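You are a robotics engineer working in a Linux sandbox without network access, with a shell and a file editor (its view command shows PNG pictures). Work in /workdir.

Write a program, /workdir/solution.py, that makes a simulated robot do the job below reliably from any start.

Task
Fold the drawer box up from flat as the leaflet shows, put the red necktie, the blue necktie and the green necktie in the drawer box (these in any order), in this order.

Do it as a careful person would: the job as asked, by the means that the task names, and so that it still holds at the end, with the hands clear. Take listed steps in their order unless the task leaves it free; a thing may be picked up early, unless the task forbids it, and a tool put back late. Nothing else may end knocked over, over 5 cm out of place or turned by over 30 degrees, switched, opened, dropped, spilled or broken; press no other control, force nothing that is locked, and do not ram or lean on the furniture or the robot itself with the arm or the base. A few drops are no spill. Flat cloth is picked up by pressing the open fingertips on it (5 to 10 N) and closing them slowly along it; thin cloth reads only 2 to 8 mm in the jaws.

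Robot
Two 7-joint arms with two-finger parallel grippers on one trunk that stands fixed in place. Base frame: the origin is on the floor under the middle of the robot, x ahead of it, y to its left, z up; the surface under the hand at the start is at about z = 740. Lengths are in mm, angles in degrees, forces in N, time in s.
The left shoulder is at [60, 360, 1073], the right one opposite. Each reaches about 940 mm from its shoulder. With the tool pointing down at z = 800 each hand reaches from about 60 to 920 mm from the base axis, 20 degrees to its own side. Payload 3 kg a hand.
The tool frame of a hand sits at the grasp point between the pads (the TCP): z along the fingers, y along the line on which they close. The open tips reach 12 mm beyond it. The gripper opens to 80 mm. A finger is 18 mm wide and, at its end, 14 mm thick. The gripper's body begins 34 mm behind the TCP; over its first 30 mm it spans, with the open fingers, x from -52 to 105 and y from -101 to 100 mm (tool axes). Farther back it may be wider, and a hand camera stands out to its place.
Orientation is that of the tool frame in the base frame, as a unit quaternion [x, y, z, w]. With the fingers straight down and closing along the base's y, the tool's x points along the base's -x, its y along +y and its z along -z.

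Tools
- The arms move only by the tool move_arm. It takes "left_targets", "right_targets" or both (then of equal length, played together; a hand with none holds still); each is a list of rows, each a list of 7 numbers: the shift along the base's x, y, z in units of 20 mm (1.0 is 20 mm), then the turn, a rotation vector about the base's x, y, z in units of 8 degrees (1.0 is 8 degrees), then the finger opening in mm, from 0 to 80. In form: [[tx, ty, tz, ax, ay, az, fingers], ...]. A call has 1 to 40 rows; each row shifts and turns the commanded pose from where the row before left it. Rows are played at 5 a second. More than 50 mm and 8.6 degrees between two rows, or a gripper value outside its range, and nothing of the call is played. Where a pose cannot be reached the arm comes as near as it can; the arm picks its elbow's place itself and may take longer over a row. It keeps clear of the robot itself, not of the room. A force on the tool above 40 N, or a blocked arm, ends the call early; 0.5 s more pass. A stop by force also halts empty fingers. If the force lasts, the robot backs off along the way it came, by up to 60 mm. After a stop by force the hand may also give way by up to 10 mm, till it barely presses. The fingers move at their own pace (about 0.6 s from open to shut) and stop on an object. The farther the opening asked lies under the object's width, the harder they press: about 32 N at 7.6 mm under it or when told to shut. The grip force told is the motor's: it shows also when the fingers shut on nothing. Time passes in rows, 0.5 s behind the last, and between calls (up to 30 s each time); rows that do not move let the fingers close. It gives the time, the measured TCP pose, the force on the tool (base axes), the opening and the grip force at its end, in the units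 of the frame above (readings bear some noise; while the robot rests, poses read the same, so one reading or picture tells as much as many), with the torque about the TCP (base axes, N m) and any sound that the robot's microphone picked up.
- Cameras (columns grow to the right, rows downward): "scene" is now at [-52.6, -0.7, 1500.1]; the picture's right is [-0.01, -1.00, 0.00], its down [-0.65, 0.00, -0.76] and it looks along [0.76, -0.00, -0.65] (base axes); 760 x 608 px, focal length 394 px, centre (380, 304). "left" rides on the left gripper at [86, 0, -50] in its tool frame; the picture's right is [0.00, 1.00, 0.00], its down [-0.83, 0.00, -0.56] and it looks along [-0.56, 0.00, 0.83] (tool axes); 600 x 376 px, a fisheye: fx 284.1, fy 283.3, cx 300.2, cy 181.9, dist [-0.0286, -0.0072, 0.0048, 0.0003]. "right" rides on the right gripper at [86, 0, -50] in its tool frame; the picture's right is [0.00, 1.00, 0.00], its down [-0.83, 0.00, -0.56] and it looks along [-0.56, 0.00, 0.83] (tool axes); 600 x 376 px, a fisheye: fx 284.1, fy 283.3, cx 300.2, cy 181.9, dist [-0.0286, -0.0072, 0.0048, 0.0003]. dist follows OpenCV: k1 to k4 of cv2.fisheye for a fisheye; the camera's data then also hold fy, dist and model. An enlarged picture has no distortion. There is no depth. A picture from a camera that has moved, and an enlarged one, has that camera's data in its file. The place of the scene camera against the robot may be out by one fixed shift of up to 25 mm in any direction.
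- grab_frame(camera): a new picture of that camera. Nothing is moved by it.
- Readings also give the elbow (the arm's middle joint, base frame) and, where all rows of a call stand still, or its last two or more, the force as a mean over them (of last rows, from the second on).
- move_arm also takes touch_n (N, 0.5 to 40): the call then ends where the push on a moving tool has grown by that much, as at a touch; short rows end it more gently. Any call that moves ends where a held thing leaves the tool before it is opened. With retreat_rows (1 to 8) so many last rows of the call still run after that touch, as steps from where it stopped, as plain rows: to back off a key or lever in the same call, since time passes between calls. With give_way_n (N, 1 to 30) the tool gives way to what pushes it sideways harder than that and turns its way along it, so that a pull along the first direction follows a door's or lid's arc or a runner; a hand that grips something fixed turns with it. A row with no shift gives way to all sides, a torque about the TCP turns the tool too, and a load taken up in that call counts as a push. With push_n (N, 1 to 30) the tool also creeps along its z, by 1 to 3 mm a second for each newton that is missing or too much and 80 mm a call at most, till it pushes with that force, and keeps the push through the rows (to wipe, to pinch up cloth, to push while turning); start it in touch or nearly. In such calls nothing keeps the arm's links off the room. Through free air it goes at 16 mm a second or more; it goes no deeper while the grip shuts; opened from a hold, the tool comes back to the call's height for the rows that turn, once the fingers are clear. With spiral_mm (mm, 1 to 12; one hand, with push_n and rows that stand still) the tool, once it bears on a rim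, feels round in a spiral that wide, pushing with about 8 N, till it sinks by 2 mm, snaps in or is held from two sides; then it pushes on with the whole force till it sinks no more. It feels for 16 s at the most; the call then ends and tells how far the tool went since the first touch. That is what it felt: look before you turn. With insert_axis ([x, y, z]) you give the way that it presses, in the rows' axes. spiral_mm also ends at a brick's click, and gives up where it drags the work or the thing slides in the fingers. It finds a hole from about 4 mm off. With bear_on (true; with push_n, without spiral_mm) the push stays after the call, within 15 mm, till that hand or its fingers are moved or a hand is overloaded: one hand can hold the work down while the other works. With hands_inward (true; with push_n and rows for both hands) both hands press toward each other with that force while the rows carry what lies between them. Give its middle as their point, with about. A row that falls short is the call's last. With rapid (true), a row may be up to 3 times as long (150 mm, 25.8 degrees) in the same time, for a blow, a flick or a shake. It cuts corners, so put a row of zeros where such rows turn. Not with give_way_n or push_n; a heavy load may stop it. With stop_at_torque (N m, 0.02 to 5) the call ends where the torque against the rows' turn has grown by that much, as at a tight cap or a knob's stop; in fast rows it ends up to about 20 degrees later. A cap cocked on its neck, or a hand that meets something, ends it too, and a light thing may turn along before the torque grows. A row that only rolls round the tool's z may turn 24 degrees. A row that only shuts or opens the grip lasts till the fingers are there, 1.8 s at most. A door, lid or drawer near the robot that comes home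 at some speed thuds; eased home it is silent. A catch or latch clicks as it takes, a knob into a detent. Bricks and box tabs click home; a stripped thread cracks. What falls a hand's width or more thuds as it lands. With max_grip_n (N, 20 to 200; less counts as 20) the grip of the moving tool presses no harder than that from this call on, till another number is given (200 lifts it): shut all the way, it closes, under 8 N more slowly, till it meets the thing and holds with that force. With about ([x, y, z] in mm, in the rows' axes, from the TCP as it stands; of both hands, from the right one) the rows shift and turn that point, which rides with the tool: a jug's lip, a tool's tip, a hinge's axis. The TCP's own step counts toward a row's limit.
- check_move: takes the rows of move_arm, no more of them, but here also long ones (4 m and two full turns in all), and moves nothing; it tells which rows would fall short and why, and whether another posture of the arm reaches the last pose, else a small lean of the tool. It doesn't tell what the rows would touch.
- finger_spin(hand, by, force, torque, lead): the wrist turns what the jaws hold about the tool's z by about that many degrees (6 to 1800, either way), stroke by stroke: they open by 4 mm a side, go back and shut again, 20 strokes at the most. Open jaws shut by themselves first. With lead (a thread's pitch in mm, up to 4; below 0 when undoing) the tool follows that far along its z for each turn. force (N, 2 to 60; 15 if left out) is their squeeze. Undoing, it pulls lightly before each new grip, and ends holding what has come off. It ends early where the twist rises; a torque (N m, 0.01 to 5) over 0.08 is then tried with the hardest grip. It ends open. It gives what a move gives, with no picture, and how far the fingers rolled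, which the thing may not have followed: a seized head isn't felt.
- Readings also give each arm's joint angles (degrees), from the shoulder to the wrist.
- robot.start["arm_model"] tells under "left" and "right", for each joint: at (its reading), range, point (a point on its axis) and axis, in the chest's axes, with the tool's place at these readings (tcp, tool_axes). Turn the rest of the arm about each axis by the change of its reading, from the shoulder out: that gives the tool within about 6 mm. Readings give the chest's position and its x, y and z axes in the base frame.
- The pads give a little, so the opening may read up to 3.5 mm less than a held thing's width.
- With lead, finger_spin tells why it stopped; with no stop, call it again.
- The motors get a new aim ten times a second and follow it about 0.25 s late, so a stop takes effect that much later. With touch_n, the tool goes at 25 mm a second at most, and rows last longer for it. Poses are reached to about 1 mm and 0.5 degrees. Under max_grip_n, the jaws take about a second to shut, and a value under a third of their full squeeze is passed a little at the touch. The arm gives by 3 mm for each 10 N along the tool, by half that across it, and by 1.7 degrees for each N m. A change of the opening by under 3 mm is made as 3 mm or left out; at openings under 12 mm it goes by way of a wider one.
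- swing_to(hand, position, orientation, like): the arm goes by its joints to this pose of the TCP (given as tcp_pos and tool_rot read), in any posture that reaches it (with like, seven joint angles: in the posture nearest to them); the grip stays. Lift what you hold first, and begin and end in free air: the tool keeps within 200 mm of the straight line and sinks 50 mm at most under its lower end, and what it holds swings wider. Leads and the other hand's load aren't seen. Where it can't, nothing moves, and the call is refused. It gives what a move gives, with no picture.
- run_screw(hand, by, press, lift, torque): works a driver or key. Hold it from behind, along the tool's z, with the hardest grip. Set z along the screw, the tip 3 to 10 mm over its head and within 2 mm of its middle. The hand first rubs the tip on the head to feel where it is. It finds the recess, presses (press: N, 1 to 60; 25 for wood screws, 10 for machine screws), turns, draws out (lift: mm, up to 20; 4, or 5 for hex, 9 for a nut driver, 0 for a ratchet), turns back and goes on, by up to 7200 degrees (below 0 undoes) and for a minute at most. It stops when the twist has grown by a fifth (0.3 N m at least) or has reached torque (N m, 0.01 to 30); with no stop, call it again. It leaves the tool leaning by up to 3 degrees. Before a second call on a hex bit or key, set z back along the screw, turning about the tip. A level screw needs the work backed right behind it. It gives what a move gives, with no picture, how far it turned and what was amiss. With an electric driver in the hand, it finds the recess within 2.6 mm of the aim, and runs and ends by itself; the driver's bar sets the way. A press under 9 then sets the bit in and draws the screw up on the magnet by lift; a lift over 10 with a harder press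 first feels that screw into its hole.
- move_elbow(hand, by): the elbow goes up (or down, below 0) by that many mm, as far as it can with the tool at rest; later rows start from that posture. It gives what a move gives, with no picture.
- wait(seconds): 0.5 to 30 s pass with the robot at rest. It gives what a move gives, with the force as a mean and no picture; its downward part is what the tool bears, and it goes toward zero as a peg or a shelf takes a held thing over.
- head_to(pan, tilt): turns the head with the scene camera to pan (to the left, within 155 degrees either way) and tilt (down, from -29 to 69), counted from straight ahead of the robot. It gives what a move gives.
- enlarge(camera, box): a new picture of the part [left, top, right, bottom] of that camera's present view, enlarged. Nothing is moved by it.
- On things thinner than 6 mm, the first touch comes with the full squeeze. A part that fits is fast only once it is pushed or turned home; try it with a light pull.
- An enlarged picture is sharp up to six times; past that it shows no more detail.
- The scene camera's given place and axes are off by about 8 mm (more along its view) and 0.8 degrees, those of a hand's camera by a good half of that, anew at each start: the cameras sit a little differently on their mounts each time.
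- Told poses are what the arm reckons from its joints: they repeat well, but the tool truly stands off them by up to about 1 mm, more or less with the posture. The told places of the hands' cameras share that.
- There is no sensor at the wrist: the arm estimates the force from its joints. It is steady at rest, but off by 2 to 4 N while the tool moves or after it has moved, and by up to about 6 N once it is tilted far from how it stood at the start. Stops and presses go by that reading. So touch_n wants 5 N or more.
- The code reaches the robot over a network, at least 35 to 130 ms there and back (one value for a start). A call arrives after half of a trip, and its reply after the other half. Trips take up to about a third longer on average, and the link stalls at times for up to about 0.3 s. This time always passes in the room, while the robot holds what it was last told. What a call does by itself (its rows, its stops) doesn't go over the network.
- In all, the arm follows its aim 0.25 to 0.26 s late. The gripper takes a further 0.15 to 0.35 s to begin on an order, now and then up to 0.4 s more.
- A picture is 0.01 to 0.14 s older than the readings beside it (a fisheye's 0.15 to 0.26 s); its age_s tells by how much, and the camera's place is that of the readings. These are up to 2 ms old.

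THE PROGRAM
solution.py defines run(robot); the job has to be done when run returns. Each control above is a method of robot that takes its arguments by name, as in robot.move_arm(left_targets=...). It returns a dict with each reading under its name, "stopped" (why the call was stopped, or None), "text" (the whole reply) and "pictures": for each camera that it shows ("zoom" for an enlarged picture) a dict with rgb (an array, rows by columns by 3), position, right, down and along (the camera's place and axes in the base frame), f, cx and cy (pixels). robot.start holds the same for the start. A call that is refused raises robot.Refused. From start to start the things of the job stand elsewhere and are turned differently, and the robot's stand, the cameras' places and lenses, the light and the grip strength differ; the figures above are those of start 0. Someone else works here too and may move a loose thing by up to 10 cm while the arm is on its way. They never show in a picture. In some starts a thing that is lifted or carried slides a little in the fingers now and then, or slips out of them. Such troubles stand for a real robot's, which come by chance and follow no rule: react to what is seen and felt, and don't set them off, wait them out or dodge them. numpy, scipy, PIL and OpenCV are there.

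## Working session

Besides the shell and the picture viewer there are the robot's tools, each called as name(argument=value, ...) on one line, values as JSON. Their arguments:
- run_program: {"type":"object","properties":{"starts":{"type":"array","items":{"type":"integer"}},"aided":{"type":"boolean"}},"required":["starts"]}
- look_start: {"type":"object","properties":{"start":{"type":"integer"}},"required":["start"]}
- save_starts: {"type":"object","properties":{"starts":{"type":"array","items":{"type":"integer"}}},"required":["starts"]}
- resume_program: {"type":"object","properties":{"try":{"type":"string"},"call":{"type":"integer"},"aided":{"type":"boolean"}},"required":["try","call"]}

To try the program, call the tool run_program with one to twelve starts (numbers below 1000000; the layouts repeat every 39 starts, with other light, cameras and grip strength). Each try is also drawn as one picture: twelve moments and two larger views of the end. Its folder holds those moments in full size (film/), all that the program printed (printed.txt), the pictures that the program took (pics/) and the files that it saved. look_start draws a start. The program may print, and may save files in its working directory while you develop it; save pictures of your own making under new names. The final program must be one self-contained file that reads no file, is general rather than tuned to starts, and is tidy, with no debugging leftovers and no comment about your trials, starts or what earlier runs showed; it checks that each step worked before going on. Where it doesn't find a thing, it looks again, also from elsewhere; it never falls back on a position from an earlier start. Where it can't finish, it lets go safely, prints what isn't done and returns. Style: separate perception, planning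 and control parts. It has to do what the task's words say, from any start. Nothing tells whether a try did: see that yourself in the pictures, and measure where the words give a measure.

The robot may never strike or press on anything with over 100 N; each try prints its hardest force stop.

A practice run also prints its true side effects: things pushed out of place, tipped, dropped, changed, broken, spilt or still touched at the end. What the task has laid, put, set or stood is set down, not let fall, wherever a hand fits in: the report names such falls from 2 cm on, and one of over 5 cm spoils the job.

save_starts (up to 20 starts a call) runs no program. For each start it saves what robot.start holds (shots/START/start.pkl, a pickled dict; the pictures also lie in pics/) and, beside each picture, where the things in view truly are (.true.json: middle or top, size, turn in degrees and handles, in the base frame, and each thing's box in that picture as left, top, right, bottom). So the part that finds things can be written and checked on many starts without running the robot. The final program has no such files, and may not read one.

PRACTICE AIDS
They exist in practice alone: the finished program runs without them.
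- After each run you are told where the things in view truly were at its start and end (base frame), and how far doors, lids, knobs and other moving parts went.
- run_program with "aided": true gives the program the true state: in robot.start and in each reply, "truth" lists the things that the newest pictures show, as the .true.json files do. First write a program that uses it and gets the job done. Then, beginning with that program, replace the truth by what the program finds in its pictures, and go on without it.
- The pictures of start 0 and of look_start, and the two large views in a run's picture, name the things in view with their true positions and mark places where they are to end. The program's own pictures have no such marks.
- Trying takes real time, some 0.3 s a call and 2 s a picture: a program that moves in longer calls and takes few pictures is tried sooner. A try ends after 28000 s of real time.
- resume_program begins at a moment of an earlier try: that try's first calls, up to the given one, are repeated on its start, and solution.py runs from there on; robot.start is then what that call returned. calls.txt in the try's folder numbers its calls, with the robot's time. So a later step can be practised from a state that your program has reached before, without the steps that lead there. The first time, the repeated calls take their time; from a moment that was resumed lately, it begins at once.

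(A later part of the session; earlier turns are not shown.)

run_program(starts=[39,40,41,42,43,45,46,50,53,54,56,57], aided=true)

```text
start 39: the program ran to its end; ended at 770 s after 357 calls; force stops 0; side effects: none; picture: runs/056_start39/film.png
truly, at the start (base frame, mm): drawer box middle [639.0, 278.0, 741.0], turned -73.0 degrees; necktie middle [713.0, -188.0, 776.0], turned 157.0 degrees; drawer box inside top [643.0, 279.0, 743.0], turned -73.0 degrees; necktie middle [628.0, -152.0, 776.0], turned -133.0 degrees; necktie middle [544.0, -116.0, 776.0], turned -63.0 degrees; drawer box front wall middle [541.0, 247.0, 741.0], turned to 0.0 degrees (shut 90.0, open 0.0); drawer box left front ear middle [495.0, 398.0, 741.0], turned to 0.0 degrees (shut 90.0, open 0.0); necktie board middle [628.0, -152.0, 744.0], turned 67.0 degrees; drawer box right front ear middle [589.0, 97.0, 741.0], turned to 0.0 degrees (shut 90.0, open 0.0); drawer box left outer wall middle [592.0, 431.0, 741.0], turned to 0.0 degrees (shut 90.0, open 0.0); drawer box left wall top middle [581.0, 464.0, 741.0], turned to 0.0 degrees (shut 90.0, open 0.0); drawer box right outer wall middle [687.0, 125.0, 741.0], turned to 0.0 degrees (shut 90.0, open 0.0); drawer box left inner wall middle [571.0, 497.0, 741.0], turned to 0.0 degrees (shut 90.0, open 0.0); drawer box back wall middle [738.0, 309.0, 741.0], turned to 0.0 degrees (shut 90.0, open 0.0); drawer box right wall top middle [697.0, 92.0, 741.0], turned to 0.0 degrees (shut 90.0, open 0.0); drawer box left back ear middle [689.0, 458.0, 741.0], turned to 0.0 degrees (shut 90.0, open 0.0)
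truly, at the end (base frame, mm): drawer box middle [544.0, 190.0, 741.0], turned 90.0 degrees; necktie middle [542.0, 174.0, 770.0], turned 156.0 degrees; drawer box inside top [540.0, 190.0, 743.0], turned 90.0 degrees; necktie middle [542.0, 112.0, 770.0], turned -135.0 degrees; necktie middle [543.0, 240.0, 770.0], turned -63.0 degrees; drawer box right back ear middle [505.0, 315.0, 772.0], turned to 89.6 degrees (shut 90.0, open 0.0); drawer box right wall top middle [544.0, 315.0, 805.0], turned to 90.2 degrees (shut 90.0, open 0.0); drawer box right outer wall middle [544.0, 318.0, 773.0], turned to 89.6 degrees (shut 90.0, open 0.0); drawer box right inner wall middle [544.0, 311.0, 773.0], turned to 89.1 degrees (shut 90.0, open 0.0)
truly, parts that move: drawer box front wall turns from 90 (shut) to 0 (open) degrees: 0 at the start, 0 to 134.7 on the way, 89.9 at the end; drawer box left front ear turns from 90 (shut) to 0 (open) degrees: 0 at the start, -1 to 145.5 on the way, 89.6 at the end; drawer box right front ear turns from 90 (shut) to 0 (open) degrees: 0 at the start, 0 to 145.2 on the way, 89.6 at the end; drawer box left outer wall turns from 90 (shut) to 0 (open) degrees: 0 at the start, 0 to 90.9 on the way, 89.6 at the end; drawer box left wall top turns from 90 (shut) to 0 (open) degrees: 0 at the start, -0.2 to 99.4 on the way, 90.2 at the end; drawer box right outer wall turns from 90 (shut) to 0 (open) degrees: 0 at the start, -0.6 to 90.4 on the way, 89.6 at the end; drawer box left inner wall turns from 90 (shut) to 0 (open) degrees: 0 at the start, 0 to 107.7 on the way, 89.2 at the end; drawer box back wall turns from 90 (shut) to 0 (open) degrees: 0 at the start, 0 to 134.9 on the way, 90 at the end
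put the blue necktie in the box: the right hand lost its hold
END 356 766.3 544,190,741 y-180 t0 bw90? fw90? lbe90? lfe90? liw89? low90? lwt90? rbe90 rfe90? riw89 row90 rwt90 [[542.0, 174.0, 770.0], [542.0, 112.0, 770.0], [543.0, 240.0, 770.0]]

start 40: the program ran to its end; ended at 801 s after 378 calls; force stops 1, the hardest at 40 N; side effects: none; picture: runs/056_start40/film.png
truly, at the start (base frame, mm): drawer box middle [663.0, 196.0, 741.0], turned -107.0 degrees; necktie middle [543.0, -120.0, 776.0], turned -64.0 degrees; drawer box inside top [666.0, 195.0, 743.0], turned -107.0 degrees; necktie middle [584.0, -202.0, 776.0], turned 6.0 degrees; necktie middle [625.0, -284.0, 776.0], turned 76.0 degrees; necktie board middle [584.0, -202.0, 744.0], turned -154.0 degrees; drawer box front wall middle [564.0, 227.0, 741.0], turned to 0.0 degrees (shut 90.0, open 0.0); drawer box left outer wall middle [710.0, 349.0, 741.0], turned to 0.0 degrees (shut 90.0, open 0.0); drawer box left front ear middle [612.0, 377.0, 741.0], turned to 0.0 degrees (shut 90.0, open 0.0); drawer box back wall middle [761.0, 166.0, 741.0], turned to 0.0 degrees (shut 90.0, open 0.0); drawer box left wall top middle [720.0, 382.0, 741.0], turned to 0.0 degrees (shut 90.0, open 0.0); drawer box left back ear middle [806.0, 316.0, 741.0], turned to 0.0 degrees (shut 90.0, open 0.0); drawer box right outer wall middle [615.0, 44.0, 741.0], turned to 0.0 degrees (shut 90.0, open 0.0); drawer box right front ear middle [519.0, 76.0, 741.0], turned to 0.0 degrees (shut 90.0, open 0.0); drawer box left inner wall middle [731.0, 415.0, 741.0], turned to 0.0 degrees (shut 90.0, open 0.0); drawer box leaflet middle [946.0, 235.0, 873.0], turned -91.0 degrees
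truly, at the end (base frame, mm): drawer box middle [544.0, 189.0, 741.0], turned 90.0 degrees; necktie middle [545.0, 236.0, 770.0], turned -63.0 degrees; drawer box inside top [540.0, 189.0, 743.0], turned 90.0 degrees; necktie middle [544.0, 174.0, 770.0], turned 7.0 degrees; necktie middle [544.0, 110.0, 770.0], turned 77.0 degrees; necktie board middle [584.0, -202.0, 744.0], turned -154.0 degrees; drawer box right back ear middle [505.0, 314.0, 772.0], turned to 89.6 degrees (shut 90.0, open 0.0); drawer box right wall top middle [544.0, 314.0, 805.0], turned to 90.1 degrees (shut 90.0, open 0.0); drawer box right outer wall middle [544.0, 317.0, 773.0], turned to 89.6 degrees (shut 90.0, open 0.0); drawer box right inner wall middle [544.0, 310.0, 773.0], turned to 89.3 degrees (shut 90.0, open 0.0)
truly, parts that move: drawer box front wall turns from 90 (shut) to 0 (open) degrees: 0 at the start, 0 to 135 on the way, 89.9 at the end; drawer box left outer wall turns from 90 (shut) to 0 (open) degrees: 0 at the start, -0.7 to 90.5 on the way, 89.6 at the end; drawer box left front ear turns from 90 (shut) to 0 (open) degrees: 0 at the start, -1.5 to 145 on the way, 89.6 at the end; drawer box back wall turns from 90 (shut) to 0 (open) degrees: 0 at the start, 0 to 135.1 on the way, 90 at the end; drawer box left wall top turns from 90 (shut) to 0 (open) degrees: 0 at the start, -0.2 to 99.2 on the way, 90.2 at the end; drawer box left back ear turns from 90 (shut) to 0 (open) degrees: 0 at the start, -0.3 to 144.6 on the way, 89.6 at the end; drawer box right outer wall turns from 90 (shut) to 0 (open) degrees: 0 at the start, 0 to 90.4 on the way, 89.6 at the end; drawer box right front ear turns from 90 (shut) to 0 (open) degrees: 0 at the start, -0.2 to 144.7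 on the way, 89.6 at the end
fold a long wall up: stopped in row 17 (left hand): the force on the tool passed its limit at 40 N (the readings are from after the stop); the commanded pose is now the measured one
END 377 797.5 544,189,741 y-180 t0 bw90? fw90? lbe90? lfe90? liw89? low90? lwt90? rbe90 rfe90? riw89 row90 rwt90 [[545.0, 236.0, 770.0], [544.0, 174.0, 770.0], [544.0, 110.0, 770.0]]

start 41: the program ran to its end; ended at 741 s after 342 calls; force stops 0; side effects: none; picture: runs/056_start41/film.png
truly, at the start (base frame, mm): drawer box middle [693.0, 310.0, 741.0], turned -112.0 degrees; necktie middle [731.0, -216.0, 776.0], turned 129.0 degrees; drawer box inside top [697.0, 309.0, 743.0], turned -112.0 degrees; necktie middle [673.0, -144.0, 776.0], turned -161.0 degrees; necktie middle [615.0, -73.0, 776.0], turned -91.0 degrees; necktie board middle [673.0, -144.0, 744.0], turned 39.0 degrees; drawer box front wall middle [597.0, 349.0, 741.0], turned to 0.0 degrees (shut 90.0, open 0.0); drawer box right front ear middle [539.0, 203.0, 741.0], turned to 0.0 degrees (shut 90.0, open 0.0); drawer box right inner wall middle [606.0, 98.0, 741.0], turned to 0.0 degrees (shut 90.0, open 0.0); drawer box right wall top middle [619.0, 130.0, 741.0], turned to 0.0 degrees (shut 90.0, open 0.0); drawer box right outer wall middle [633.0, 162.0, 741.0], turned to 0.0 degrees (shut 90.0, open 0.0); drawer box left front ear middle [658.0, 494.0, 741.0], turned to 0.0 degrees (shut 90.0, open 0.0); drawer box right back ear middle [728.0, 126.0, 741.0], turned to 0.0 degrees (shut 90.0, open 0.0); small yellow t-shirt middle [906.0, -223.0, 751.0], its own corners (two of the hem, then the upper outer ends) [[878.0, -115.0, 754.0], [954.0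, -115.0, 748.0], [973.0, -193.0, 749.0], [841.0, -195.0, 751.0]], the middle of its top edge [901.0, -113.0, 750.0], 27% lying open
truly, at the end (base frame, mm): drawer box middle [543.0, 191.0, 741.0], turned 90.0 degrees; necktie middle [541.0, 111.0, 770.0], turned 129.0 degrees; drawer box inside top [539.0, 191.0, 743.0], turned 90.0 degrees; necktie middle [541.0, 176.0, 770.0], turned -161.0 degrees; necktie middle [542.0, 240.0, 770.0], turned -91.0 degrees; drawer box right back ear middle [504.0, 316.0, 772.0], turned to 89.6 degrees (shut 90.0, open 0.0); drawer box right wall top middle [543.0, 316.0, 805.0], turned to 90.2 degrees (shut 90.0, open 0.0); drawer box right outer wall middle [543.0, 320.0, 773.0], turned to 89.6 degrees (shut 90.0, open 0.0); drawer box right inner wall middle [543.0, 313.0, 773.0], turned to 89.2 degrees (shut 90.0, open 0.0)
truly, parts that move: drawer box front wall turns from 90 (shut) to 0 (open) degrees: 0 at the start, 0 to 134.8 on the way, 89.9 at the end; drawer box right front ear turns from 90 (shut) to 0 (open) degrees: 0 at the start, 0 to 144.9 on the way, 89.6 at the end; drawer box right inner wall turns from 90 (shut) to 0 (open) degrees: 0 at the start, 0 to 109.9 on the way, 89.2 at the end; drawer box right wall top turns from 90 (shut) to 0 (open) degrees: 0 at the start, -0.2 to 99.4 on the way, 90.2 at the end; drawer box right outer wall turns from 90 (shut) to 0 (open) degrees: 0 at the start, -0.1 to 90.4 on the way, 89.6 at the end; drawer box left front ear turns from 90 (shut) to 0 (open) degrees: 0 at the start, -1.1 to 145.4 on the way, 89.6 at the end; drawer box right back ear turns from 90 (shut) to 0 (open) degrees: 0 at the start, -1 to 144.8 on the way, 89.6 at the end; drawer box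 back wall turns from 90 (shut) to 0 (open) degrees: 0 at the start, 0 to 134.8 on the way, 90.1 at the end
END 341 738.0 543,191,741 y-180 t0 bw90? fw90? lbe90? lfe90? liw88? low90? lwt91? rbe90 rfe90? riw89 row90 rwt90 [[541.0, 111.0, 770.0], [541.0, 176.0, 770.0], [542.0, 240.0, 770.0]]

start 42: the program ran to its end; ended at 746 s after 334 calls; force stops 0; side effects: none; picture: runs/056_start42/film.png
truly, at the start (base frame, mm): drawer box middle [658.0, 298.0, 741.0], turned -77.0 degrees; necktie middle [718.0, -140.0, 776.0], turned -177.0 degrees; drawer box inside top [662.0, 299.0, 743.0], turned -77.0 degrees; necktie middle [626.0, -145.0, 776.0], turned -107.0 degrees; necktie middle [534.0, -150.0, 776.0], turned -37.0 degrees; drawer box left front ear middle [523.0, 428.0, 741.0], turned to 0.0 degrees (shut 90.0, open 0.0); drawer box front wall middle [558.0, 275.0, 741.0], turned to 0.0 degrees (shut 90.0, open 0.0); drawer box left outer wall middle [622.0, 454.0, 741.0], turned to 0.0 degrees (shut 90.0, open 0.0); drawer box left wall top middle [614.0, 488.0, 741.0], turned to 0.0 degrees (shut 90.0, open 0.0); necktie board middle [626.0, -145.0, 744.0], turned 93.0 degrees; drawer box left inner wall middle [606.0, 522.0, 741.0], turned to 0.0 degrees (shut 90.0, open 0.0); drawer box left back ear middle [721.0, 475.0, 741.0], turned to 0.0 degrees (shut 90.0, open 0.0); drawer box back wall middle [759.0, 322.0, 741.0], turned to 0.0 degrees (shut 90.0, open 0.0); drawer box right front ear middle [595.0, 122.0, 741.0], turned to 0.0 degrees (shut 90.0, open 0.0); drawer box right outer wall middle [694.0, 143.0, 741.0], turned to 0.0 degrees (shut 90.0, open 0.0); small folded red t-shirt middle [620.0, 358.0,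 611.0], turned -89.0 degrees
truly, at the end (base frame, mm): drawer box middle [545.0, 198.0, 741.0], turned 90.0 degrees; necktie middle [545.0, 246.0, 770.0], turned -162.0 degrees; drawer box inside top [541.0, 198.0, 743.0], turned 90.0 degrees; necktie middle [544.0, 185.0, 770.0], turned -92.0 degrees; necktie middle [544.0, 119.0, 770.0], turned -37.0 degrees; drawer box right back ear middle [506.0, 324.0, 772.0], turned to 89.6 degrees (shut 90.0, open 0.0); drawer box right wall top middle [545.0, 324.0, 805.0], turned to 90.3 degrees (shut 90.0, open 0.0); drawer box right outer wall middle [545.0, 327.0, 773.0], turned to 89.6 degrees (shut 90.0, open 0.0); drawer box right inner wall middle [545.0, 320.0, 773.0], turned to 89.0 degrees (shut 90.0, open 0.0)
truly, parts that move: drawer box left front ear turns from 90 (shut) to 0 (open) degrees: 0 at the start, -1 to 145.8 on the way, 89.6 at the end; drawer box front wall turns from 90 (shut) to 0 (open) degrees: 0 at the start, 0 to 134.7 on the way, 89.9 at the end; drawer box left outer wall turns from 90 (shut) to 0 (open) degrees: 0 at the start, -0.2 to 90.7 on the way, 89.6 at the end; drawer box left wall top turns from 90 (shut) to 0 (open) degrees: 0 at the start, -0.2 to 99.1 on the way, 89.9 at the end; drawer box left inner wall turns from 90 (shut) to 0 (open) degrees: 0 at the start, 0 to 107.5 on the way, 89.4 at the end; drawer box left back ear turns from 90 (shut) to 0 (open) degrees: 0 at the start, -0.1 to 145 on the way, 89.6 at the end; drawer box back wall turns from 90 (shut) to 0 (open) degrees: 0 at the start, 0 to 134.8 on the way, 90 at the end; drawer box right front ear turns from 90 (shut) to 0 (open) degrees: 0 at the start, -0.1 to 144.9 on the way, 89.6 at the end
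END 333 742.7 545,198,741 y-180 t0 bw90? fw90? lbe90? lfe90? liw89? low90? lwt90? rbe90 rfe90? riw89 row90 rwt90 [[545.0, 246.0, 770.0], [544.0, 185.0, 770.0], [544.0, 119.0, 770.0]]

start 43: the program ran to its end; ended at 746 s after 333 calls; force stops 0; side effects: none; picture: runs/056_start43/film.png
truly, at the start (base frame, mm): drawer box middle [707.0, 253.0, 741.0], turned -91.0 degrees; necktie middle [753.0, -251.0, 776.0], turned 123.0 degrees; drawer box inside top [711.0, 253.0, 743.0], turned -91.0 degrees; necktie middle [703.0, -174.0, 776.0], turned -167.0 degrees; necktie middle [653.0, -97.0, 776.0], turned -97.0 degrees; drawer box front wall middle [603.0, 255.0, 741.0], turned to 0.0 degrees (shut 90.0, open 0.0); drawer box left front ear middle [607.0, 412.0, 741.0], turned to 0.0 degrees (shut 90.0, open 0.0); necktie board middle [703.0, -174.0, 744.0], turned 33.0 degrees; drawer box left outer wall middle [709.0, 413.0, 741.0], turned to 0.0 degrees (shut 90.0, open 0.0); drawer box left wall top middle [709.0, 448.0, 741.0], turned to 0.0 degrees (shut 90.0, open 0.0); drawer box left inner wall middle [710.0, 483.0, 741.0], turned to 0.0 degrees (shut 90.0, open 0.0); drawer box right front ear middle [602.0, 98.0, 741.0], turned to 0.0 degrees (shut 90.0, open 0.0); drawer box back wall middle [810.0, 252.0, 741.0], turned to 0.0 degrees (shut 90.0, open 0.0); drawer box left back ear middle [811.0, 409.0, 741.0], turned to 0.0 degrees (shut 90.0, open 0.0); drawer box right outer wall middle [704.0, 93.0, 741.0], turned to 0.0 degrees (shut 90.0, open 0.0); drawer box right wall top middle [704.0, 59.0, 741.0], turned to 0.0 degrees (shut 90.0, open 0.0)
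truly, at the end (base frame, mm): drawer box middle [593.0, 149.0, 741.0], turned 90.0 degrees; necktie middle [592.0, 68.0, 770.0], turned 122.0 degrees; drawer box inside top [589.0, 149.0, 743.0], turned 90.0 degrees; necktie middle [592.0, 133.0, 770.0], turned -168.0 degrees; necktie middle [593.0, 199.0, 770.0], turned -97.0 degrees
truly, parts that move: drawer box front wall turns from 90 (shut) to 0 (open) degrees: 0 at the start, 0 to 135.3 on the way, 90 at the end; drawer box left front ear turns from 90 (shut) to 0 (open) degrees: 0 at the start, -1.8 to 145.5 on the way, 89.6 at the end; drawer box left outer wall turns from 90 (shut) to 0 (open) degrees: 0 at the start, -0.1 to 90.6 on the way, 89.6 at the end; drawer box left wall top turns from 90 (shut) to 0 (open) degrees: 0 at the start, -0.2 to 99.1 on the way, 90.4 at the end; drawer box left inner wall turns from 90 (shut) to 0 (open) degrees: 0 at the start, 0 to 106.3 on the way, 89 at the end; drawer box right front ear turns from 90 (shut) to 0 (open) degrees: 0 at the start, 0 to 145.3 on the way, 89.6 at the end; drawer box back wall turns from 90 (shut) to 0 (open) degrees: 0 at the start, 0 to 135.6 on the way, 90.1 at the end; drawer box left back ear turns from 90 (shut) to 0 (open) degrees: 0 at the start, -0.3 to 145.2 on the way, 89.6 at the end
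END 332 743.0 593,149,741 y-180 t0 bw90? fw90? lbe90? lfe90? liw89? low90? lwt90? rbe90? rfe90? riw89? row90? rwt91? [[592.0, 68.0, 770.0], [592.0, 133.0, 770.0], [593.0, 199.0, 770.0]]

start 45: the program ran to its end; ended at 860 s after 395 calls; force stops 2, the hardest at 40 N; side effects: none; picture: runs/056_start45/film.png
truly, at the start (base frame, mm): drawer box middle [619.0, 266.0, 741.0], turned -89.0 degrees; necktie middle [488.0, -206.0, 776.0], turned 7.0 degrees; drawer box inside top [623.0, 266.0, 743.0], turned -89.0 degrees; necktie middle [579.0, -194.0, 776.0], turned 77.0 degrees; necktie middle [670.0, -182.0, 776.0], turned 147.0 degrees; drawer box left outer wall middle [615.0, 426.0, 741.0], turned to 0.0 degrees (shut 90.0, open 0.0); drawer box left front ear middle [514.0, 420.0, 741.0], turned to 0.0 degrees (shut 90.0, open 0.0); drawer box front wall middle [516.0, 263.0, 741.0], turned to 0.0 degrees (shut 90.0, open 0.0); drawer box left wall top middle [614.0, 461.0, 741.0], turned to 0.0 degrees (shut 90.0, open 0.0); drawer box left inner wall middle [614.0, 495.0, 741.0], turned to 0.0 degrees (shut 90.0, open 0.0); drawer box left back ear middle [717.0, 425.0, 741.0], turned to 0.0 degrees (shut 90.0, open 0.0); drawer box back wall middle [722.0, 268.0, 741.0], turned to 0.0 degrees (shut 90.0, open 0.0); necktie board middle [579.0, -194.0, 744.0], turned -83.0 degrees; drawer box right front ear middle [521.0, 106.0, 741.0], turned to 0.0 degrees (shut 90.0, open 0.0); drawer box right outer wall middle [623.0, 106.0, 741.0], turned to 0.0 degrees (shut 90.0, open 0.0); drawer box right back ear middle [725.0, 111.0, 741.0], turned to 0.0 degrees (shut 90.0, open 0.0)
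truly, at the end (base frame, mm): drawer box middle [495.0, 201.0, 741.0], turned 90.0 degrees; necktie middle [494.0, 122.0, 770.0], turned 8.0 degrees; drawer box inside top [491.0, 201.0, 743.0], turned 90.0 degrees; necktie middle [494.0, 186.0, 770.0], turned 92.0 degrees; necktie middle [495.0, 249.0, 770.0], turned 162.0 degrees; drawer box right wall top middle [495.0, 326.0, 805.0], turned to 90.2 degrees (shut 90.0, open 0.0); necktie board middle [579.0, -194.0, 744.0], turned -83.0 degrees; drawer box right back ear middle [456.0, 326.0, 772.0], turned to 89.6 degrees (shut 90.0, open 0.0); drawer box right outer wall middle [495.0, 329.0, 773.0], turned to 89.6 degrees (shut 90.0, open 0.0); drawer box right inner wall middle [495.0, 322.0, 773.0], turned to 89.2 degrees (shut 90.0, open 0.0); drawer box right front ear middle [534.0, 326.0, 772.0], turned to 89.6 degrees (shut 90.0, open 0.0)
truly, parts that move: drawer box left outer wall turns from 90 (shut) to 0 (open) degrees: 0 at the start, -0.3 to 90.7 on the way, 89.6 at the end; drawer box left front ear turns from 90 (shut) to 0 (open) degrees: 0 at the start, -1.9 to 145.3 on the way, 89.6 at the end; drawer box front wall turns from 90 (shut) to 0 (open) degrees: 0 at the start, 0 to 135.4 on the way, 89.8 at the end; drawer box left wall top turns from 90 (shut) to 0 (open) degrees: 0 at the start, -0.2 to 99.1 on the way, 90.1 at the end; drawer box left inner wall turns from 90 (shut) to 0 (open) degrees: 0 at the start, 0 to 109.6 on the way, 89.3 at the end; drawer box left back ear turns from 90 (shut) to 0 (open) degrees: 0 at the start, 0 to 144.9 on the way, 89.6 at the end; drawer box back wall turns from 90 (shut) to 0 (open) degrees: 0 at the start, 0 to 135.4 on the way, 89.9 at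 the end; drawer box right front ear turns from 90 (shut) to 0 (open) degrees: 0 at the start, -0.4 to 145.1 on the way, 89.6 at the end
fold a long wall up: stopped in row 18 (left hand): the force on the tool passed its limit at 40 N (the readings are from after the stop); the commanded pose is now the measured one
fold a long wall up: stopped in row 18 (left hand): the force on the tool passed its limit at 40 N (the readings are from after the stop); the commanded pose is now the measured one
END 394 857.0 495,201,741 y-180 t0 bw90? fw90? lbe90? lfe90? liw89? low90? lwt90? rbe90 rfe90 riw89 row90 rwt90 [[494.0, 122.0, 770.0], [494.0, 186.0, 770.0], [495.0, 249.0, 770.0]]

start 46: the program ran to its end; ended at 705 s after 329 calls; force stops 0; side effects: none; picture: runs/056_start46/film.png
truly, at the start (base frame, mm): drawer box middle [603.0, 176.0, 741.0], turned -78.0 degrees; necktie middle [549.0, -349.0, 776.0], turned 91.0 degrees; drawer box inside top [607.0, 177.0, 743.0], turned -78.0 degrees; necktie middle [548.0, -257.0, 776.0], turned 161.0 degrees; necktie middle [546.0, -165.0, 776.0], turned -129.0 degrees; drawer box front wall middle [502.0, 154.0, 741.0], turned to 0.0 degrees (shut 90.0, open 0.0); drawer box back wall middle [704.0, 198.0, 741.0], turned to 0.0 degrees (shut 90.0, open 0.0); drawer box left outer wall middle [569.0, 332.0, 741.0], turned to 0.0 degrees (shut 90.0, open 0.0); drawer box left front ear middle [470.0, 308.0, 741.0], turned to 0.0 degrees (shut 90.0, open 0.0); drawer box right outer wall middle [637.0, 20.0, 741.0], turned to 0.0 degrees (shut 90.0, open 0.0); drawer box right front ear middle [537.0, 1.0, 741.0], turned to 0.0 degrees (shut 90.0, open 0.0); drawer box left wall top middle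 [561.0, 366.0, 741.0], turned to 0.0 degrees (shut 90.0, open 0.0); drawer box left back ear middle [669.0, 352.0, 741.0], turned to 0.0 degrees (shut 90.0, open 0.0); drawer box right wall top middle [645.0, -14.0, 741.0], turned to 0.0 degrees (shut 90.0, open 0.0); drawer box right back ear middle [736.0, 44.0, 741.0], turned to 0.0 degrees (shut 90.0, open 0.0); drawer box left inner wall middle [554.0, 400.0, 741.0], turned to 0.0 degrees (shut 90.0, open 0.0)
truly, at the end (base frame, mm): drawer box middle [499.0, 198.0, 741.0], turned 90.0 degrees; necktie middle [498.0, 117.0, 770.0], turned 91.0 degrees; drawer box inside top [495.0, 198.0, 743.0], turned 90.0 degrees; necktie middle [497.0, 181.0, 770.0], turned 161.0 degrees; necktie middle [497.0, 247.0, 770.0], turned -129.0 degrees; necktie board middle [547.0, -257.0, 744.0], turned 1.0 degrees; drawer box right wall top middle [499.0, 324.0, 804.0], turned to 90.5 degrees (shut 90.0, open 0.0); drawer box right back ear middle [460.0, 324.0, 772.0], turned to 89.6 degrees (shut 90.0, open 0.0); drawer box right outer wall middle [499.0, 327.0, 773.0], turned to 89.6 degrees (shut 90.0, open 0.0); drawer box right inner wall middle [499.0, 320.0, 773.0], turned to 88.9 degrees (shut 90.0, open 0.0); drawer box right front ear middle [538.0, 323.0, 772.0], turned to 89.6 degrees (shut 90.0, open 0.0)
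truly, parts that move: drawer box front wall turns from 90 (shut) to 0 (open) degrees: 0 at the start, 0 to 135.3 on the way, 89.9 at the end; drawer box back wall turns from 90 (shut) to 0 (open) degrees: 0 at the start, 0 to 135.4 on the way, 90 at the end; drawer box left outer wall turns from 90 (shut) to 0 (open) degrees: 0 at the start, -0.4 to 90.6 on the way, 89.6 at the end; drawer box left front ear turns from 90 (shut) to 0 (open) degrees: 0 at the start, -1.9 to 145.1 on the way, 89.6 at the end; drawer box right outer wall turns from 90 (shut) to 0 (open) degrees: 0 at the start, 0 to 90.4 on the way, 89.6 at the end; drawer box right front ear turns from 90 (shut) to 0 (open) degrees: 0 at the start, -0.1 to 145.1 on the way, 89.6 at the end; drawer box left wall top turns from 90 (shut) to 0 (open) degrees: 0 at the start, -0.2 to 99.5 on the way, 90.4 at the end; drawer box left back ear turns from 90 (shut) to 0 (open) degrees: 0 at the start, -0.1 to 145 on the way, 89.6 at the end
END 328 702.1 499,198,741 y-180 t0 bw90? fw90? lbe90? lfe90? liw89? low90? lwt90? rbe90 rfe90 riw89 row90 rwt90 [[498.0, 117.0, 770.0], [497.0, 181.0, 770.0], [497.0, 247.0, 770.0]]

start 50: the program ran to its end; ended at 772 s after 363 calls; force stops 0; side effects: none; picture: runs/056_start50/film.png
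truly, at the start (base frame, mm): drawer box middle [706.0, 303.0, 741.0], turned -110.0 degrees; necktie middle [704.0, -235.0, 776.0], turned 106.0 degrees; drawer box inside top [710.0, 301.0, 743.0], turned -110.0 degrees; necktie middle [679.0, -146.0, 776.0], turned 176.0 degrees; necktie middle [653.0, -58.0, 776.0], turned -114.0 degrees; drawer box front wall middle [609.0, 338.0, 741.0], turned to 0.0 degrees (shut 90.0, open 0.0); necktie board middle [679.0, -146.0, 744.0], turned 16.0 degrees; drawer box right front ear middle [557.0, 189.0, 741.0], turned to 0.0 degrees (shut 90.0, open 0.0); drawer box right outer wall middle [652.0, 152.0, 741.0], turned to 0.0 degrees (shut 90.0, open 0.0); drawer box right inner wall middle [628.0, 87.0, 741.0], turned to 0.0 degrees (shut 90.0, open 0.0); drawer box left front ear middle [664.0, 485.0, 741.0], turned to 0.0 degrees (shut 90.0, open 0.0); drawer box right wall top middle [640.0, 119.0, 741.0], turned to 0.0 degrees (shut 90.0, open 0.0); drawer box left outer wall middle [760.0, 453.0, 741.0], turned to 0.0 degrees (shut 90.0, open 0.0); drawer box back wall middle [803.0, 268.0, 741.0], turned to 0.0 degrees (shut 90.0, open 0.0); drawer box right back ear middle [748.0, 120.0, 741.0], turned to 0.0 degrees (shut 90.0, open 0.0); drawer box left wall top middle [772.0, 486.0, 741.0], turned to 0.0 degrees (shut 90.0, open 0.0)
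truly, at the end (base frame, mm): drawer box middle [591.0, 149.0, 741.0], turned 90.0 degrees; necktie middle [590.0, 133.0, 770.0], turned 107.0 degrees; drawer box inside top [587.0, 149.0, 743.0], turned 90.0 degrees; necktie middle [591.0, 199.0, 770.0], turned 176.0 degrees; necktie middle [590.0, 70.0, 770.0], turned -110.0 degrees
truly, parts that move: drawer box front wall turns from 90 (shut) to 0 (open) degrees: 0 at the start, 0 to 134.9 on the way, 89.9 at the end; drawer box right front ear turns from 90 (shut) to 0 (open) degrees: 0 at the start, -0.1 to 144.8 on the way, 89.6 at the end; drawer box right outer wall turns from 90 (shut) to 0 (open) degrees: 0 at the start, -0.1 to 90.4 on the way, 89.6 at the end; drawer box right inner wall turns from 90 (shut) to 0 (open) degrees: 0 at the start, 0 to 110.1 on the way, 88.7 at the end; drawer box left front ear turns from 90 (shut) to 0 (open) degrees: 0 at the start, -1.3 to 145.1 on the way, 89.6 at the end; drawer box right wall top turns from 90 (shut) to 0 (open) degrees: 0 at the start, -0.2 to 99.1 on the way, 90.6 at the end; drawer box left outer wall turns from 90 (shut) to 0 (open) degrees: 0 at the start, -0.5 to 91 on the way, 89.6 at the end; drawer box back wall turns from 90 (shut) to 0 (open) degrees: 0 at the start, 0 to 134.9 on the way, 90.1 at the end
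put the green necktie in the box: the right hand has not got the tie
END 362 768.6 591,149,741 y-180 t0 bw90? fw90? lbe90? lfe90? liw89? low90? lwt90? rbe90? rfe90? riw89? row90? rwt91? [[590.0, 133.0, 770.0], [591.0, 199.0, 770.0], [590.0, 70.0, 770.0]]

start 53: the program ran to its end; ended at 555 s after 343 calls; force stops 0; side effects: none; picture: runs/056_start53/film.png
truly, at the start (base frame, mm): drawer box middle [703.0, 120.0, 741.0], turned 91.0 degrees; necktie middle [708.0, -400.0, 776.0], turned 70.0 degrees; drawer box inside top [699.0, 120.0, 743.0], turned 91.0 degrees; necktie middle [739.0, -314.0, 776.0], turned 140.0 degrees; necktie middle [771.0, -227.0, 776.0], turned -150.0 degrees; drawer box right back ear middle [597.0, 274.0, 741.0], turned to 0.0 degrees (shut 90.0, open 0.0); drawer box right outer wall middle [699.0, 280.0, 741.0], turned to 0.0 degrees (shut 90.0, open 0.0); drawer box right wall top middle [698.0, 315.0, 741.0], turned to 0.0 degrees (shut 90.0, open 0.0); drawer box back wall middle [599.0, 117.0, 741.0], turned to 0.0 degrees (shut 90.0, open 0.0); drawer box right inner wall middle [697.0, 349.0, 741.0], turned to 0.0 degrees (shut 90.0, open 0.0); drawer box right front ear middle [800.0, 280.0, 741.0], turned to 0.0 degrees (shut 90.0, open 0.0); drawer box front wall middle [806.0, 122.0, 741.0], turned to 0.0 degrees (shut 90.0, open 0.0); drawer box left back ear middle [605.0, -40.0, 741.0], turned to 0.0 degrees (shut 90.0, open 0.0); drawer box left outer wall middle [707.0, -40.0, 741.0], turned to 0.0 degrees (shut 90.0, open 0.0); small folded red t-shirt middle [670.0, 208.0, 611.0], turned -89.0 degrees; drawer box left wall top middle [708.0, -75.0, 741.0], turned to 0.0 degrees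 (shut 90.0, open 0.0)
truly, at the end (base frame, mm): drawer box middle [703.0, 120.0, 741.0], turned 91.0 degrees; necktie middle [708.0, -400.0, 776.0], turned 70.0 degrees; drawer box inside top [699.0, 120.0, 743.0], turned 91.0 degrees; necktie middle [739.0, -314.0, 776.0], turned 140.0 degrees; necktie middle [771.0, -227.0, 776.0], turned -150.0 degrees; necktie board middle [739.0, -314.0, 744.0], turned -20.0 degrees
truly, parts that move: drawer box right back ear turns from 90 (shut) to 0 (open) degrees: 0 at the start, 0 to 0 on the way, 0 at the end; drawer box right outer wall turns from 90 (shut) to 0 (open) degrees: 0 at the start, 0 to 0 on the way, 0 at the end; drawer box right wall top turns from 90 (shut) to 0 (open) degrees: 0 at the start, 0 to 0 on the way, 0 at the end; drawer box back wall turns from 90 (shut) to 0 (open) degrees: 0 at the start, 0 to 0 on the way, 0 at the end; drawer box right inner wall turns from 90 (shut) to 0 (open) degrees: 0 at the start, 0 to 0 on the way, 0 at the end; drawer box right front ear turns from 90 (shut) to 0 (open) degrees: 0 at the start, 0 to 0 on the way, 0 at the end; drawer box front wall turns from 90 (shut) to 0 (open) degrees: 0 at the start, 0 to 0 on the way, 0 at the end; drawer box left back ear turns from 90 (shut) to 0 (open) degrees: 0 at the start, 0 to 0 on the way, 0 at the end
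reach the edge: the left hand fell short
reach the edge: the left hand fell short
reach the edge: the left hand fell short
reach the edge: the left hand fell short
reach the edge: the left hand fell short
reach the edge: the left hand fell short
reach the edge: the left hand fell short
reach the edge: the left hand fell short
fold a long wall up: could not reach the edge
reach the edge: the left hand fell short
reach the edge: the left hand fell short
reach the edge: the left hand fell short
reach the edge: the left hand fell short
reach the edge: the left hand fell short
reach the edge: the left hand fell short
reach the edge: the left hand fell short
reach the edge: the left hand fell short
fold a long wall up: could not reach the edge
reach the edge: the left hand fell short
reach the edge: the left hand fell short
reach the edge: the left hand fell short
reach the edge: the left hand fell short
reach the edge: the left hand fell short
reach the edge: the left hand fell short
reach the edge: the left hand fell short
reach the edge: the left hand fell short
fold a long wall up: could not reach the edge
reach the edge: the left hand fell short
reach the edge: the left hand fell short
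reach the edge: the left hand fell short
reach the edge: the left hand fell short
reach the edge: the left hand fell short
reach the edge: the left hand fell short
reach the edge: the left hand fell short
reach the edge: the left hand fell short
fold a long wall up: could not reach the edge
Stopped: could not fold a long wall up. Not done: fold the long walls up, fold the four ears in, lock both end walls, put the neckties in the box
END 328 552.4 703,120,741 y-179 t0  [[708.0, -400.0, 776.0], [739.0, -314.0, 776.0], [771.0, -227.0, 776.0]]

start 54: the program ran to its end; ended at 762 s after 338 calls; force stops 0; side effects: none; picture: runs/056_start54/film.png
truly, at the start (base frame, mm): drawer box middle [704.0, 213.0, 741.0], turned -80.0 degrees; necktie middle [698.0, -253.0, 776.0], turned 126.0 degrees; drawer box inside top [708.0, 214.0, 743.0], turned -80.0 degrees; necktie middle [644.0, -179.0, 776.0], turned -164.0 degrees; necktie middle [590.0, -104.0, 776.0], turned -94.0 degrees; necktie board middle [644.0, -179.0, 744.0], turned 36.0 degrees; drawer box left front ear middle [576.0, 350.0, 741.0], turned to 0.0 degrees (shut 90.0, open 0.0); drawer box front wall middle [602.0, 195.0, 741.0], turned to 0.0 degrees (shut 90.0, open 0.0); drawer box left outer wall middle [676.0, 371.0, 741.0], turned to 0.0 degrees (shut 90.0, open 0.0); drawer box left wall top middle [670.0, 405.0, 741.0], turned to 0.0 degrees (shut 90.0, open 0.0); drawer box left inner wall middle [664.0, 439.0, 741.0], turned to 0.0 degrees (shut 90.0, open 0.0); drawer box right front ear middle [631.0, 40.0, 741.0], turned to 0.0 degrees (shut 90.0, open 0.0); drawer box right inner wall middle [744.0, -13.0, 741.0], turned to 0.0 degrees (shut 90.0,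 open 0.0); drawer box right wall top middle [738.0, 21.0, 741.0], turned to 0.0 degrees (shut 90.0, open 0.0); drawer box left back ear middle [776.0, 386.0, 741.0], turned to 0.0 degrees (shut 90.0, open 0.0); drawer box right outer wall middle [732.0, 55.0, 741.0], turned to 0.0 degrees (shut 90.0, open 0.0)
truly, at the end (base frame, mm): drawer box middle [594.0, 151.0, 741.0], turned 90.0 degrees; necktie middle [593.0, 70.0, 770.0], turned 126.0 degrees; drawer box inside top [590.0, 151.0, 743.0], turned 90.0 degrees; necktie middle [595.0, 136.0, 770.0], turned -164.0 degrees; necktie middle [593.0, 199.0, 770.0], turned -94.0 degrees; necktie board middle [644.0, -179.0, 744.0], turned 36.0 degrees
truly, parts that move: drawer box left front ear turns from 90 (shut) to 0 (open) degrees: 0 at the start, -2.8 to 144.2 on the way, 89.6 at the end; drawer box front wall turns from 90 (shut) to 0 (open) degrees: 0 at the start, 0 to 135.9 on the way, 90 at the end; drawer box left outer wall turns from 90 (shut) to 0 (open) degrees: 0 at the start, -0.1 to 90.7 on the way, 89.6 at the end; drawer box left wall top turns from 90 (shut) to 0 (open) degrees: 0 at the start, -0.2 to 99.6 on the way, 90.3 at the end; drawer box left inner wall turns from 90 (shut) to 0 (open) degrees: 0 at the start, 0 to 108.2 on the way, 89.1 at the end; drawer box right front ear turns from 90 (shut) to 0 (open) degrees: 0 at the start, -2.8 to 145.3 on the way, 89.6 at the end; drawer box right inner wall turns from 90 (shut) to 0 (open) degrees: 0 at the start, 0 to 112.3 on the way, 88.8 at the end; drawer box right wall top turns from 90 (shut) to 0 (open) degrees: 0 at the start, -0.2 to 99.4 on the way, 90.5 at the end
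END 337 758.6 594,151,741 y-180 t0 bw90? fw90? lbe90? lfe90? liw89? low90? lwt90? rbe90? rfe90? riw89? row90? rwt90? [[593.0, 70.0, 770.0], [595.0, 136.0, 770.0], [593.0, 199.0, 770.0]]

start 56: the program ran to its end; ended at 737 s after 339 calls; force stops 0; side effects: none; picture: runs/056_start56/film.png
truly, at the start (base frame, mm): drawer box middle [623.0, 260.0, 741.0], turned 82.0 degrees; necktie middle [672.0, -244.0, 776.0], turned 139.0 degrees; drawer box inside top [619.0, 261.0, 743.0], turned 82.0 degrees; necktie middle [603.0, -184.0, 776.0], turned -151.0 degrees; necktie middle [533.0, -124.0, 776.0], turned -81.0 degrees; necktie board middle [603.0, -184.0, 744.0], turned 49.0 degrees; drawer box back wall middle [521.0, 275.0, 741.0], turned to 0.0 degrees (shut 90.0, open 0.0); drawer box right back ear middle [544.0, 430.0, 741.0], turned to 0.0 degrees (shut 90.0, open 0.0); drawer box left back ear middle [500.0, 119.0, 741.0], turned to 0.0 degrees (shut 90.0, open 0.0); drawer box left inner wall middle [591.0, 33.0, 741.0], turned to 0.0 degrees (shut 90.0, open 0.0); drawer box right outer wall middle [645.0, 419.0, 741.0], turned to 0.0 degrees (shut 90.0, open 0.0); drawer box left outer wall middle [601.0, 102.0, 741.0], turned to 0.0 degrees (shut 90.0, open 0.0); drawer box right wall top middle [650.0, 453.0, 741.0], turned to 0.0 degrees (shut 90.0, open 0.0); drawer box left wall top middle [596.0, 67.0, 741.0], turned to 0.0 degrees (shut 90.0, open 0.0); drawer box front wall middle [725.0, 246.0, 741.0], turned to 0.0 degrees (shut 90.0, open 0.0); small yellow t-shirt middle [856.0, -273.0, 751.0], its own corners (two of the hem, then the upper outer ends) [[828.0, -165.0, 754.0], [904.0, -165.0, 748.0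], [923.0, -243.0, 749.0], [791.0, -245.0, 751.0]], the middle of its top edge [851.0, -163.0, 750.0], 27% lying open
truly, at the end (base frame, mm): drawer box middle [491.0, 229.0, 741.0], turned -90.0 degrees; necktie middle [490.0, 147.0, 770.0], turned 139.0 degrees; drawer box inside top [495.0, 229.0, 743.0], turned -90.0 degrees; necktie middle [489.0, 215.0, 770.0], turned -151.0 degrees; necktie middle [489.0, 276.0, 770.0], turned -81.0 degrees; drawer box left wall top middle [491.0, 354.0, 804.0], turned to 90.6 degrees (shut 90.0, open 0.0); drawer box left front ear middle [452.0, 354.0, 772.0], turned to 89.6 degrees (shut 90.0, open 0.0); drawer box left outer wall middle [491.0, 357.0, 773.0], turned to 89.6 degrees (shut 90.0, open 0.0); drawer box left inner wall middle [491.0, 350.0, 773.0], turned to 88.7 degrees (shut 90.0, open 0.0); drawer box left back ear middle [531.0, 354.0, 772.0], turned to 89.6 degrees (shut 90.0, open 0.0); necktie board middle [603.0, -184.0, 744.0], turned 49.0 degrees
truly, parts that move: drawer box back wall turns from 90 (shut) to 0 (open) degrees: 0 at the start, 0 to 134.9 on the way, 89.9 at the end; drawer box right back ear turns from 90 (shut) to 0 (open) degrees: 0 at the start, -1.3 to 145.7 on the way, 89.6 at the end; drawer box left back ear turns from 90 (shut) to 0 (open) degrees: 0 at the start, -0.6 to 145.1 on the way, 89.6 at the end; drawer box left inner wall turns from 90 (shut) to 0 (open) degrees: 0 at the start, 0 to 109.3 on the way, 88.7 at the end; drawer box right outer wall turns from 90 (shut) to 0 (open) degrees: 0 at the start, -0.6 to 90.5 on the way, 89.6 at the end; drawer box left outer wall turns from 90 (shut) to 0 (open) degrees: 0 at the start, -1.2 to 90.4 on the way, 89.6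 at the end; drawer box right wall top turns from 90 (shut) to 0 (open) degrees: 0 at the start, -0.2 to 99.1 on the way, 90.3 at the end; drawer box left wall top turns from 90 (shut) to 0 (open) degrees: 0 at the start, -0.2 to 99.2 on the way, 90.6 at the end
END 338 734.5 491,229,741 y0 t0 bw90? fw90? lbe90 lfe90 liw89 low90 lwt91 rbe90? rfe90? riw89? row90? rwt90? [[490.0, 147.0, 770.0], [489.0, 215.0, 770.0], [489.0, 276.0, 770.0]]

start 57: the program ran to its end; ended at 744 s after 343 calls; force stops 0; side effects: none; picture: runs/056_start57/film.png
truly, at the start (base frame, mm): drawer box middle [702.0, 306.0, 741.0], turned -75.0 degrees; necktie middle [790.0, -172.0, 776.0], turned 173.0 degrees; drawer box inside top [706.0, 307.0, 743.0], turned -75.0 degrees; necktie middle [698.0, -161.0, 776.0], turned -117.0 degrees; necktie middle [607.0, -151.0, 776.0], turned -47.0 degrees; necktie board middle [698.0, -161.0, 744.0], turned 83.0 degrees; drawer box front wall middle [603.0, 280.0, 741.0], turned to 0.0 degrees (shut 90.0, open 0.0); drawer box left front ear middle [564.0, 433.0, 741.0], turned to 0.0 degrees (shut 90.0, open 0.0); small yellow t-shirt middle [956.0, -223.0, 751.0], its own corners (two of the hem, then the upper outer ends) [[928.0, -115.0, 754.0], [1004.0, -115.0, 748.0], [1023.0, -193.0, 749.0], [891.0, -195.0, 751.0]], the middle of its top edge [951.0, -113.0, 750.0], 27% lying open; drawer box right front ear middle [644.0, 128.0, 741.0], turned to 0.0 degrees (shut 90.0, open 0.0); drawer box left outer wall middle [662.0, 461.0, 741.0], turned to 0.0 degrees (shut 90.0, open 0.0); drawer box left wall top middle [653.0, 495.0, 741.0], turned to 0.0 degrees (shut 90.0, open 0.0); drawer box right inner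 wall middle [760.0, 84.0, 741.0], turned to 0.0 degrees (shut 90.0, open 0.0); drawer box left inner wall middle [645.0, 528.0, 741.0], turned to 0.0 degrees (shut 90.0, open 0.0); drawer box right outer wall middle [743.0, 151.0, 741.0], turned to 0.0 degrees (shut 90.0, open 0.0)
truly, at the end (base frame, mm): drawer box middle [595.0, 151.0, 741.0], turned 90.0 degrees; necktie middle [595.0, 69.0, 770.0], turned 174.0 degrees; drawer box inside top [591.0, 151.0, 743.0], turned 90.0 degrees; necktie middle [594.0, 136.0, 770.0], turned -117.0 degrees; necktie middle [593.0, 200.0, 770.0], turned -46.0 degrees
truly, parts that move: drawer box front wall turns from 90 (shut) to 0 (open) degrees: 0 at the start, 0 to 135 on the way, 89.9 at the end; drawer box left front ear turns from 90 (shut) to 0 (open) degrees: 0 at the start, -1.4 to 144.9 on the way, 89.6 at the end; drawer box right front ear turns from 90 (shut) to 0 (open) degrees: 0 at the start, 0 to 144.6 on the way, 89.6 at the end; drawer box left outer wall turns from 90 (shut) to 0 (open) degrees: 0 at the start, -0.1 to 91.1 on the way, 89.6 at the end; drawer box left wall top turns from 90 (shut) to 0 (open) degrees: 0 at the start, -0.2 to 99.6 on the way, 90.4 at the end; drawer box right inner wall turns from 90 (shut) to 0 (open) degrees: 0 at the start, 0 to 110.2 on the way, 89.4 at the end; drawer box left inner wall turns from 90 (shut) to 0 (open) degrees: 0 at the start, 0 to 110 on the way, 89 at the end; drawer box right outer wall turns from 90 (shut) to 0 (open) degrees: 0 at the start, 0 to 90.4 on the way, 89.6 at the end
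END 342 740.8 595,151,741 y-180 t0 bw90? fw90? lbe90? lfe90? liw89? low90? lwt90? rbe90? rfe90? riw89? row90? rwt90? [[595.0, 69.0, 770.0], [594.0, 136.0, 770.0], [593.0, 200.0, 770.0]]
```

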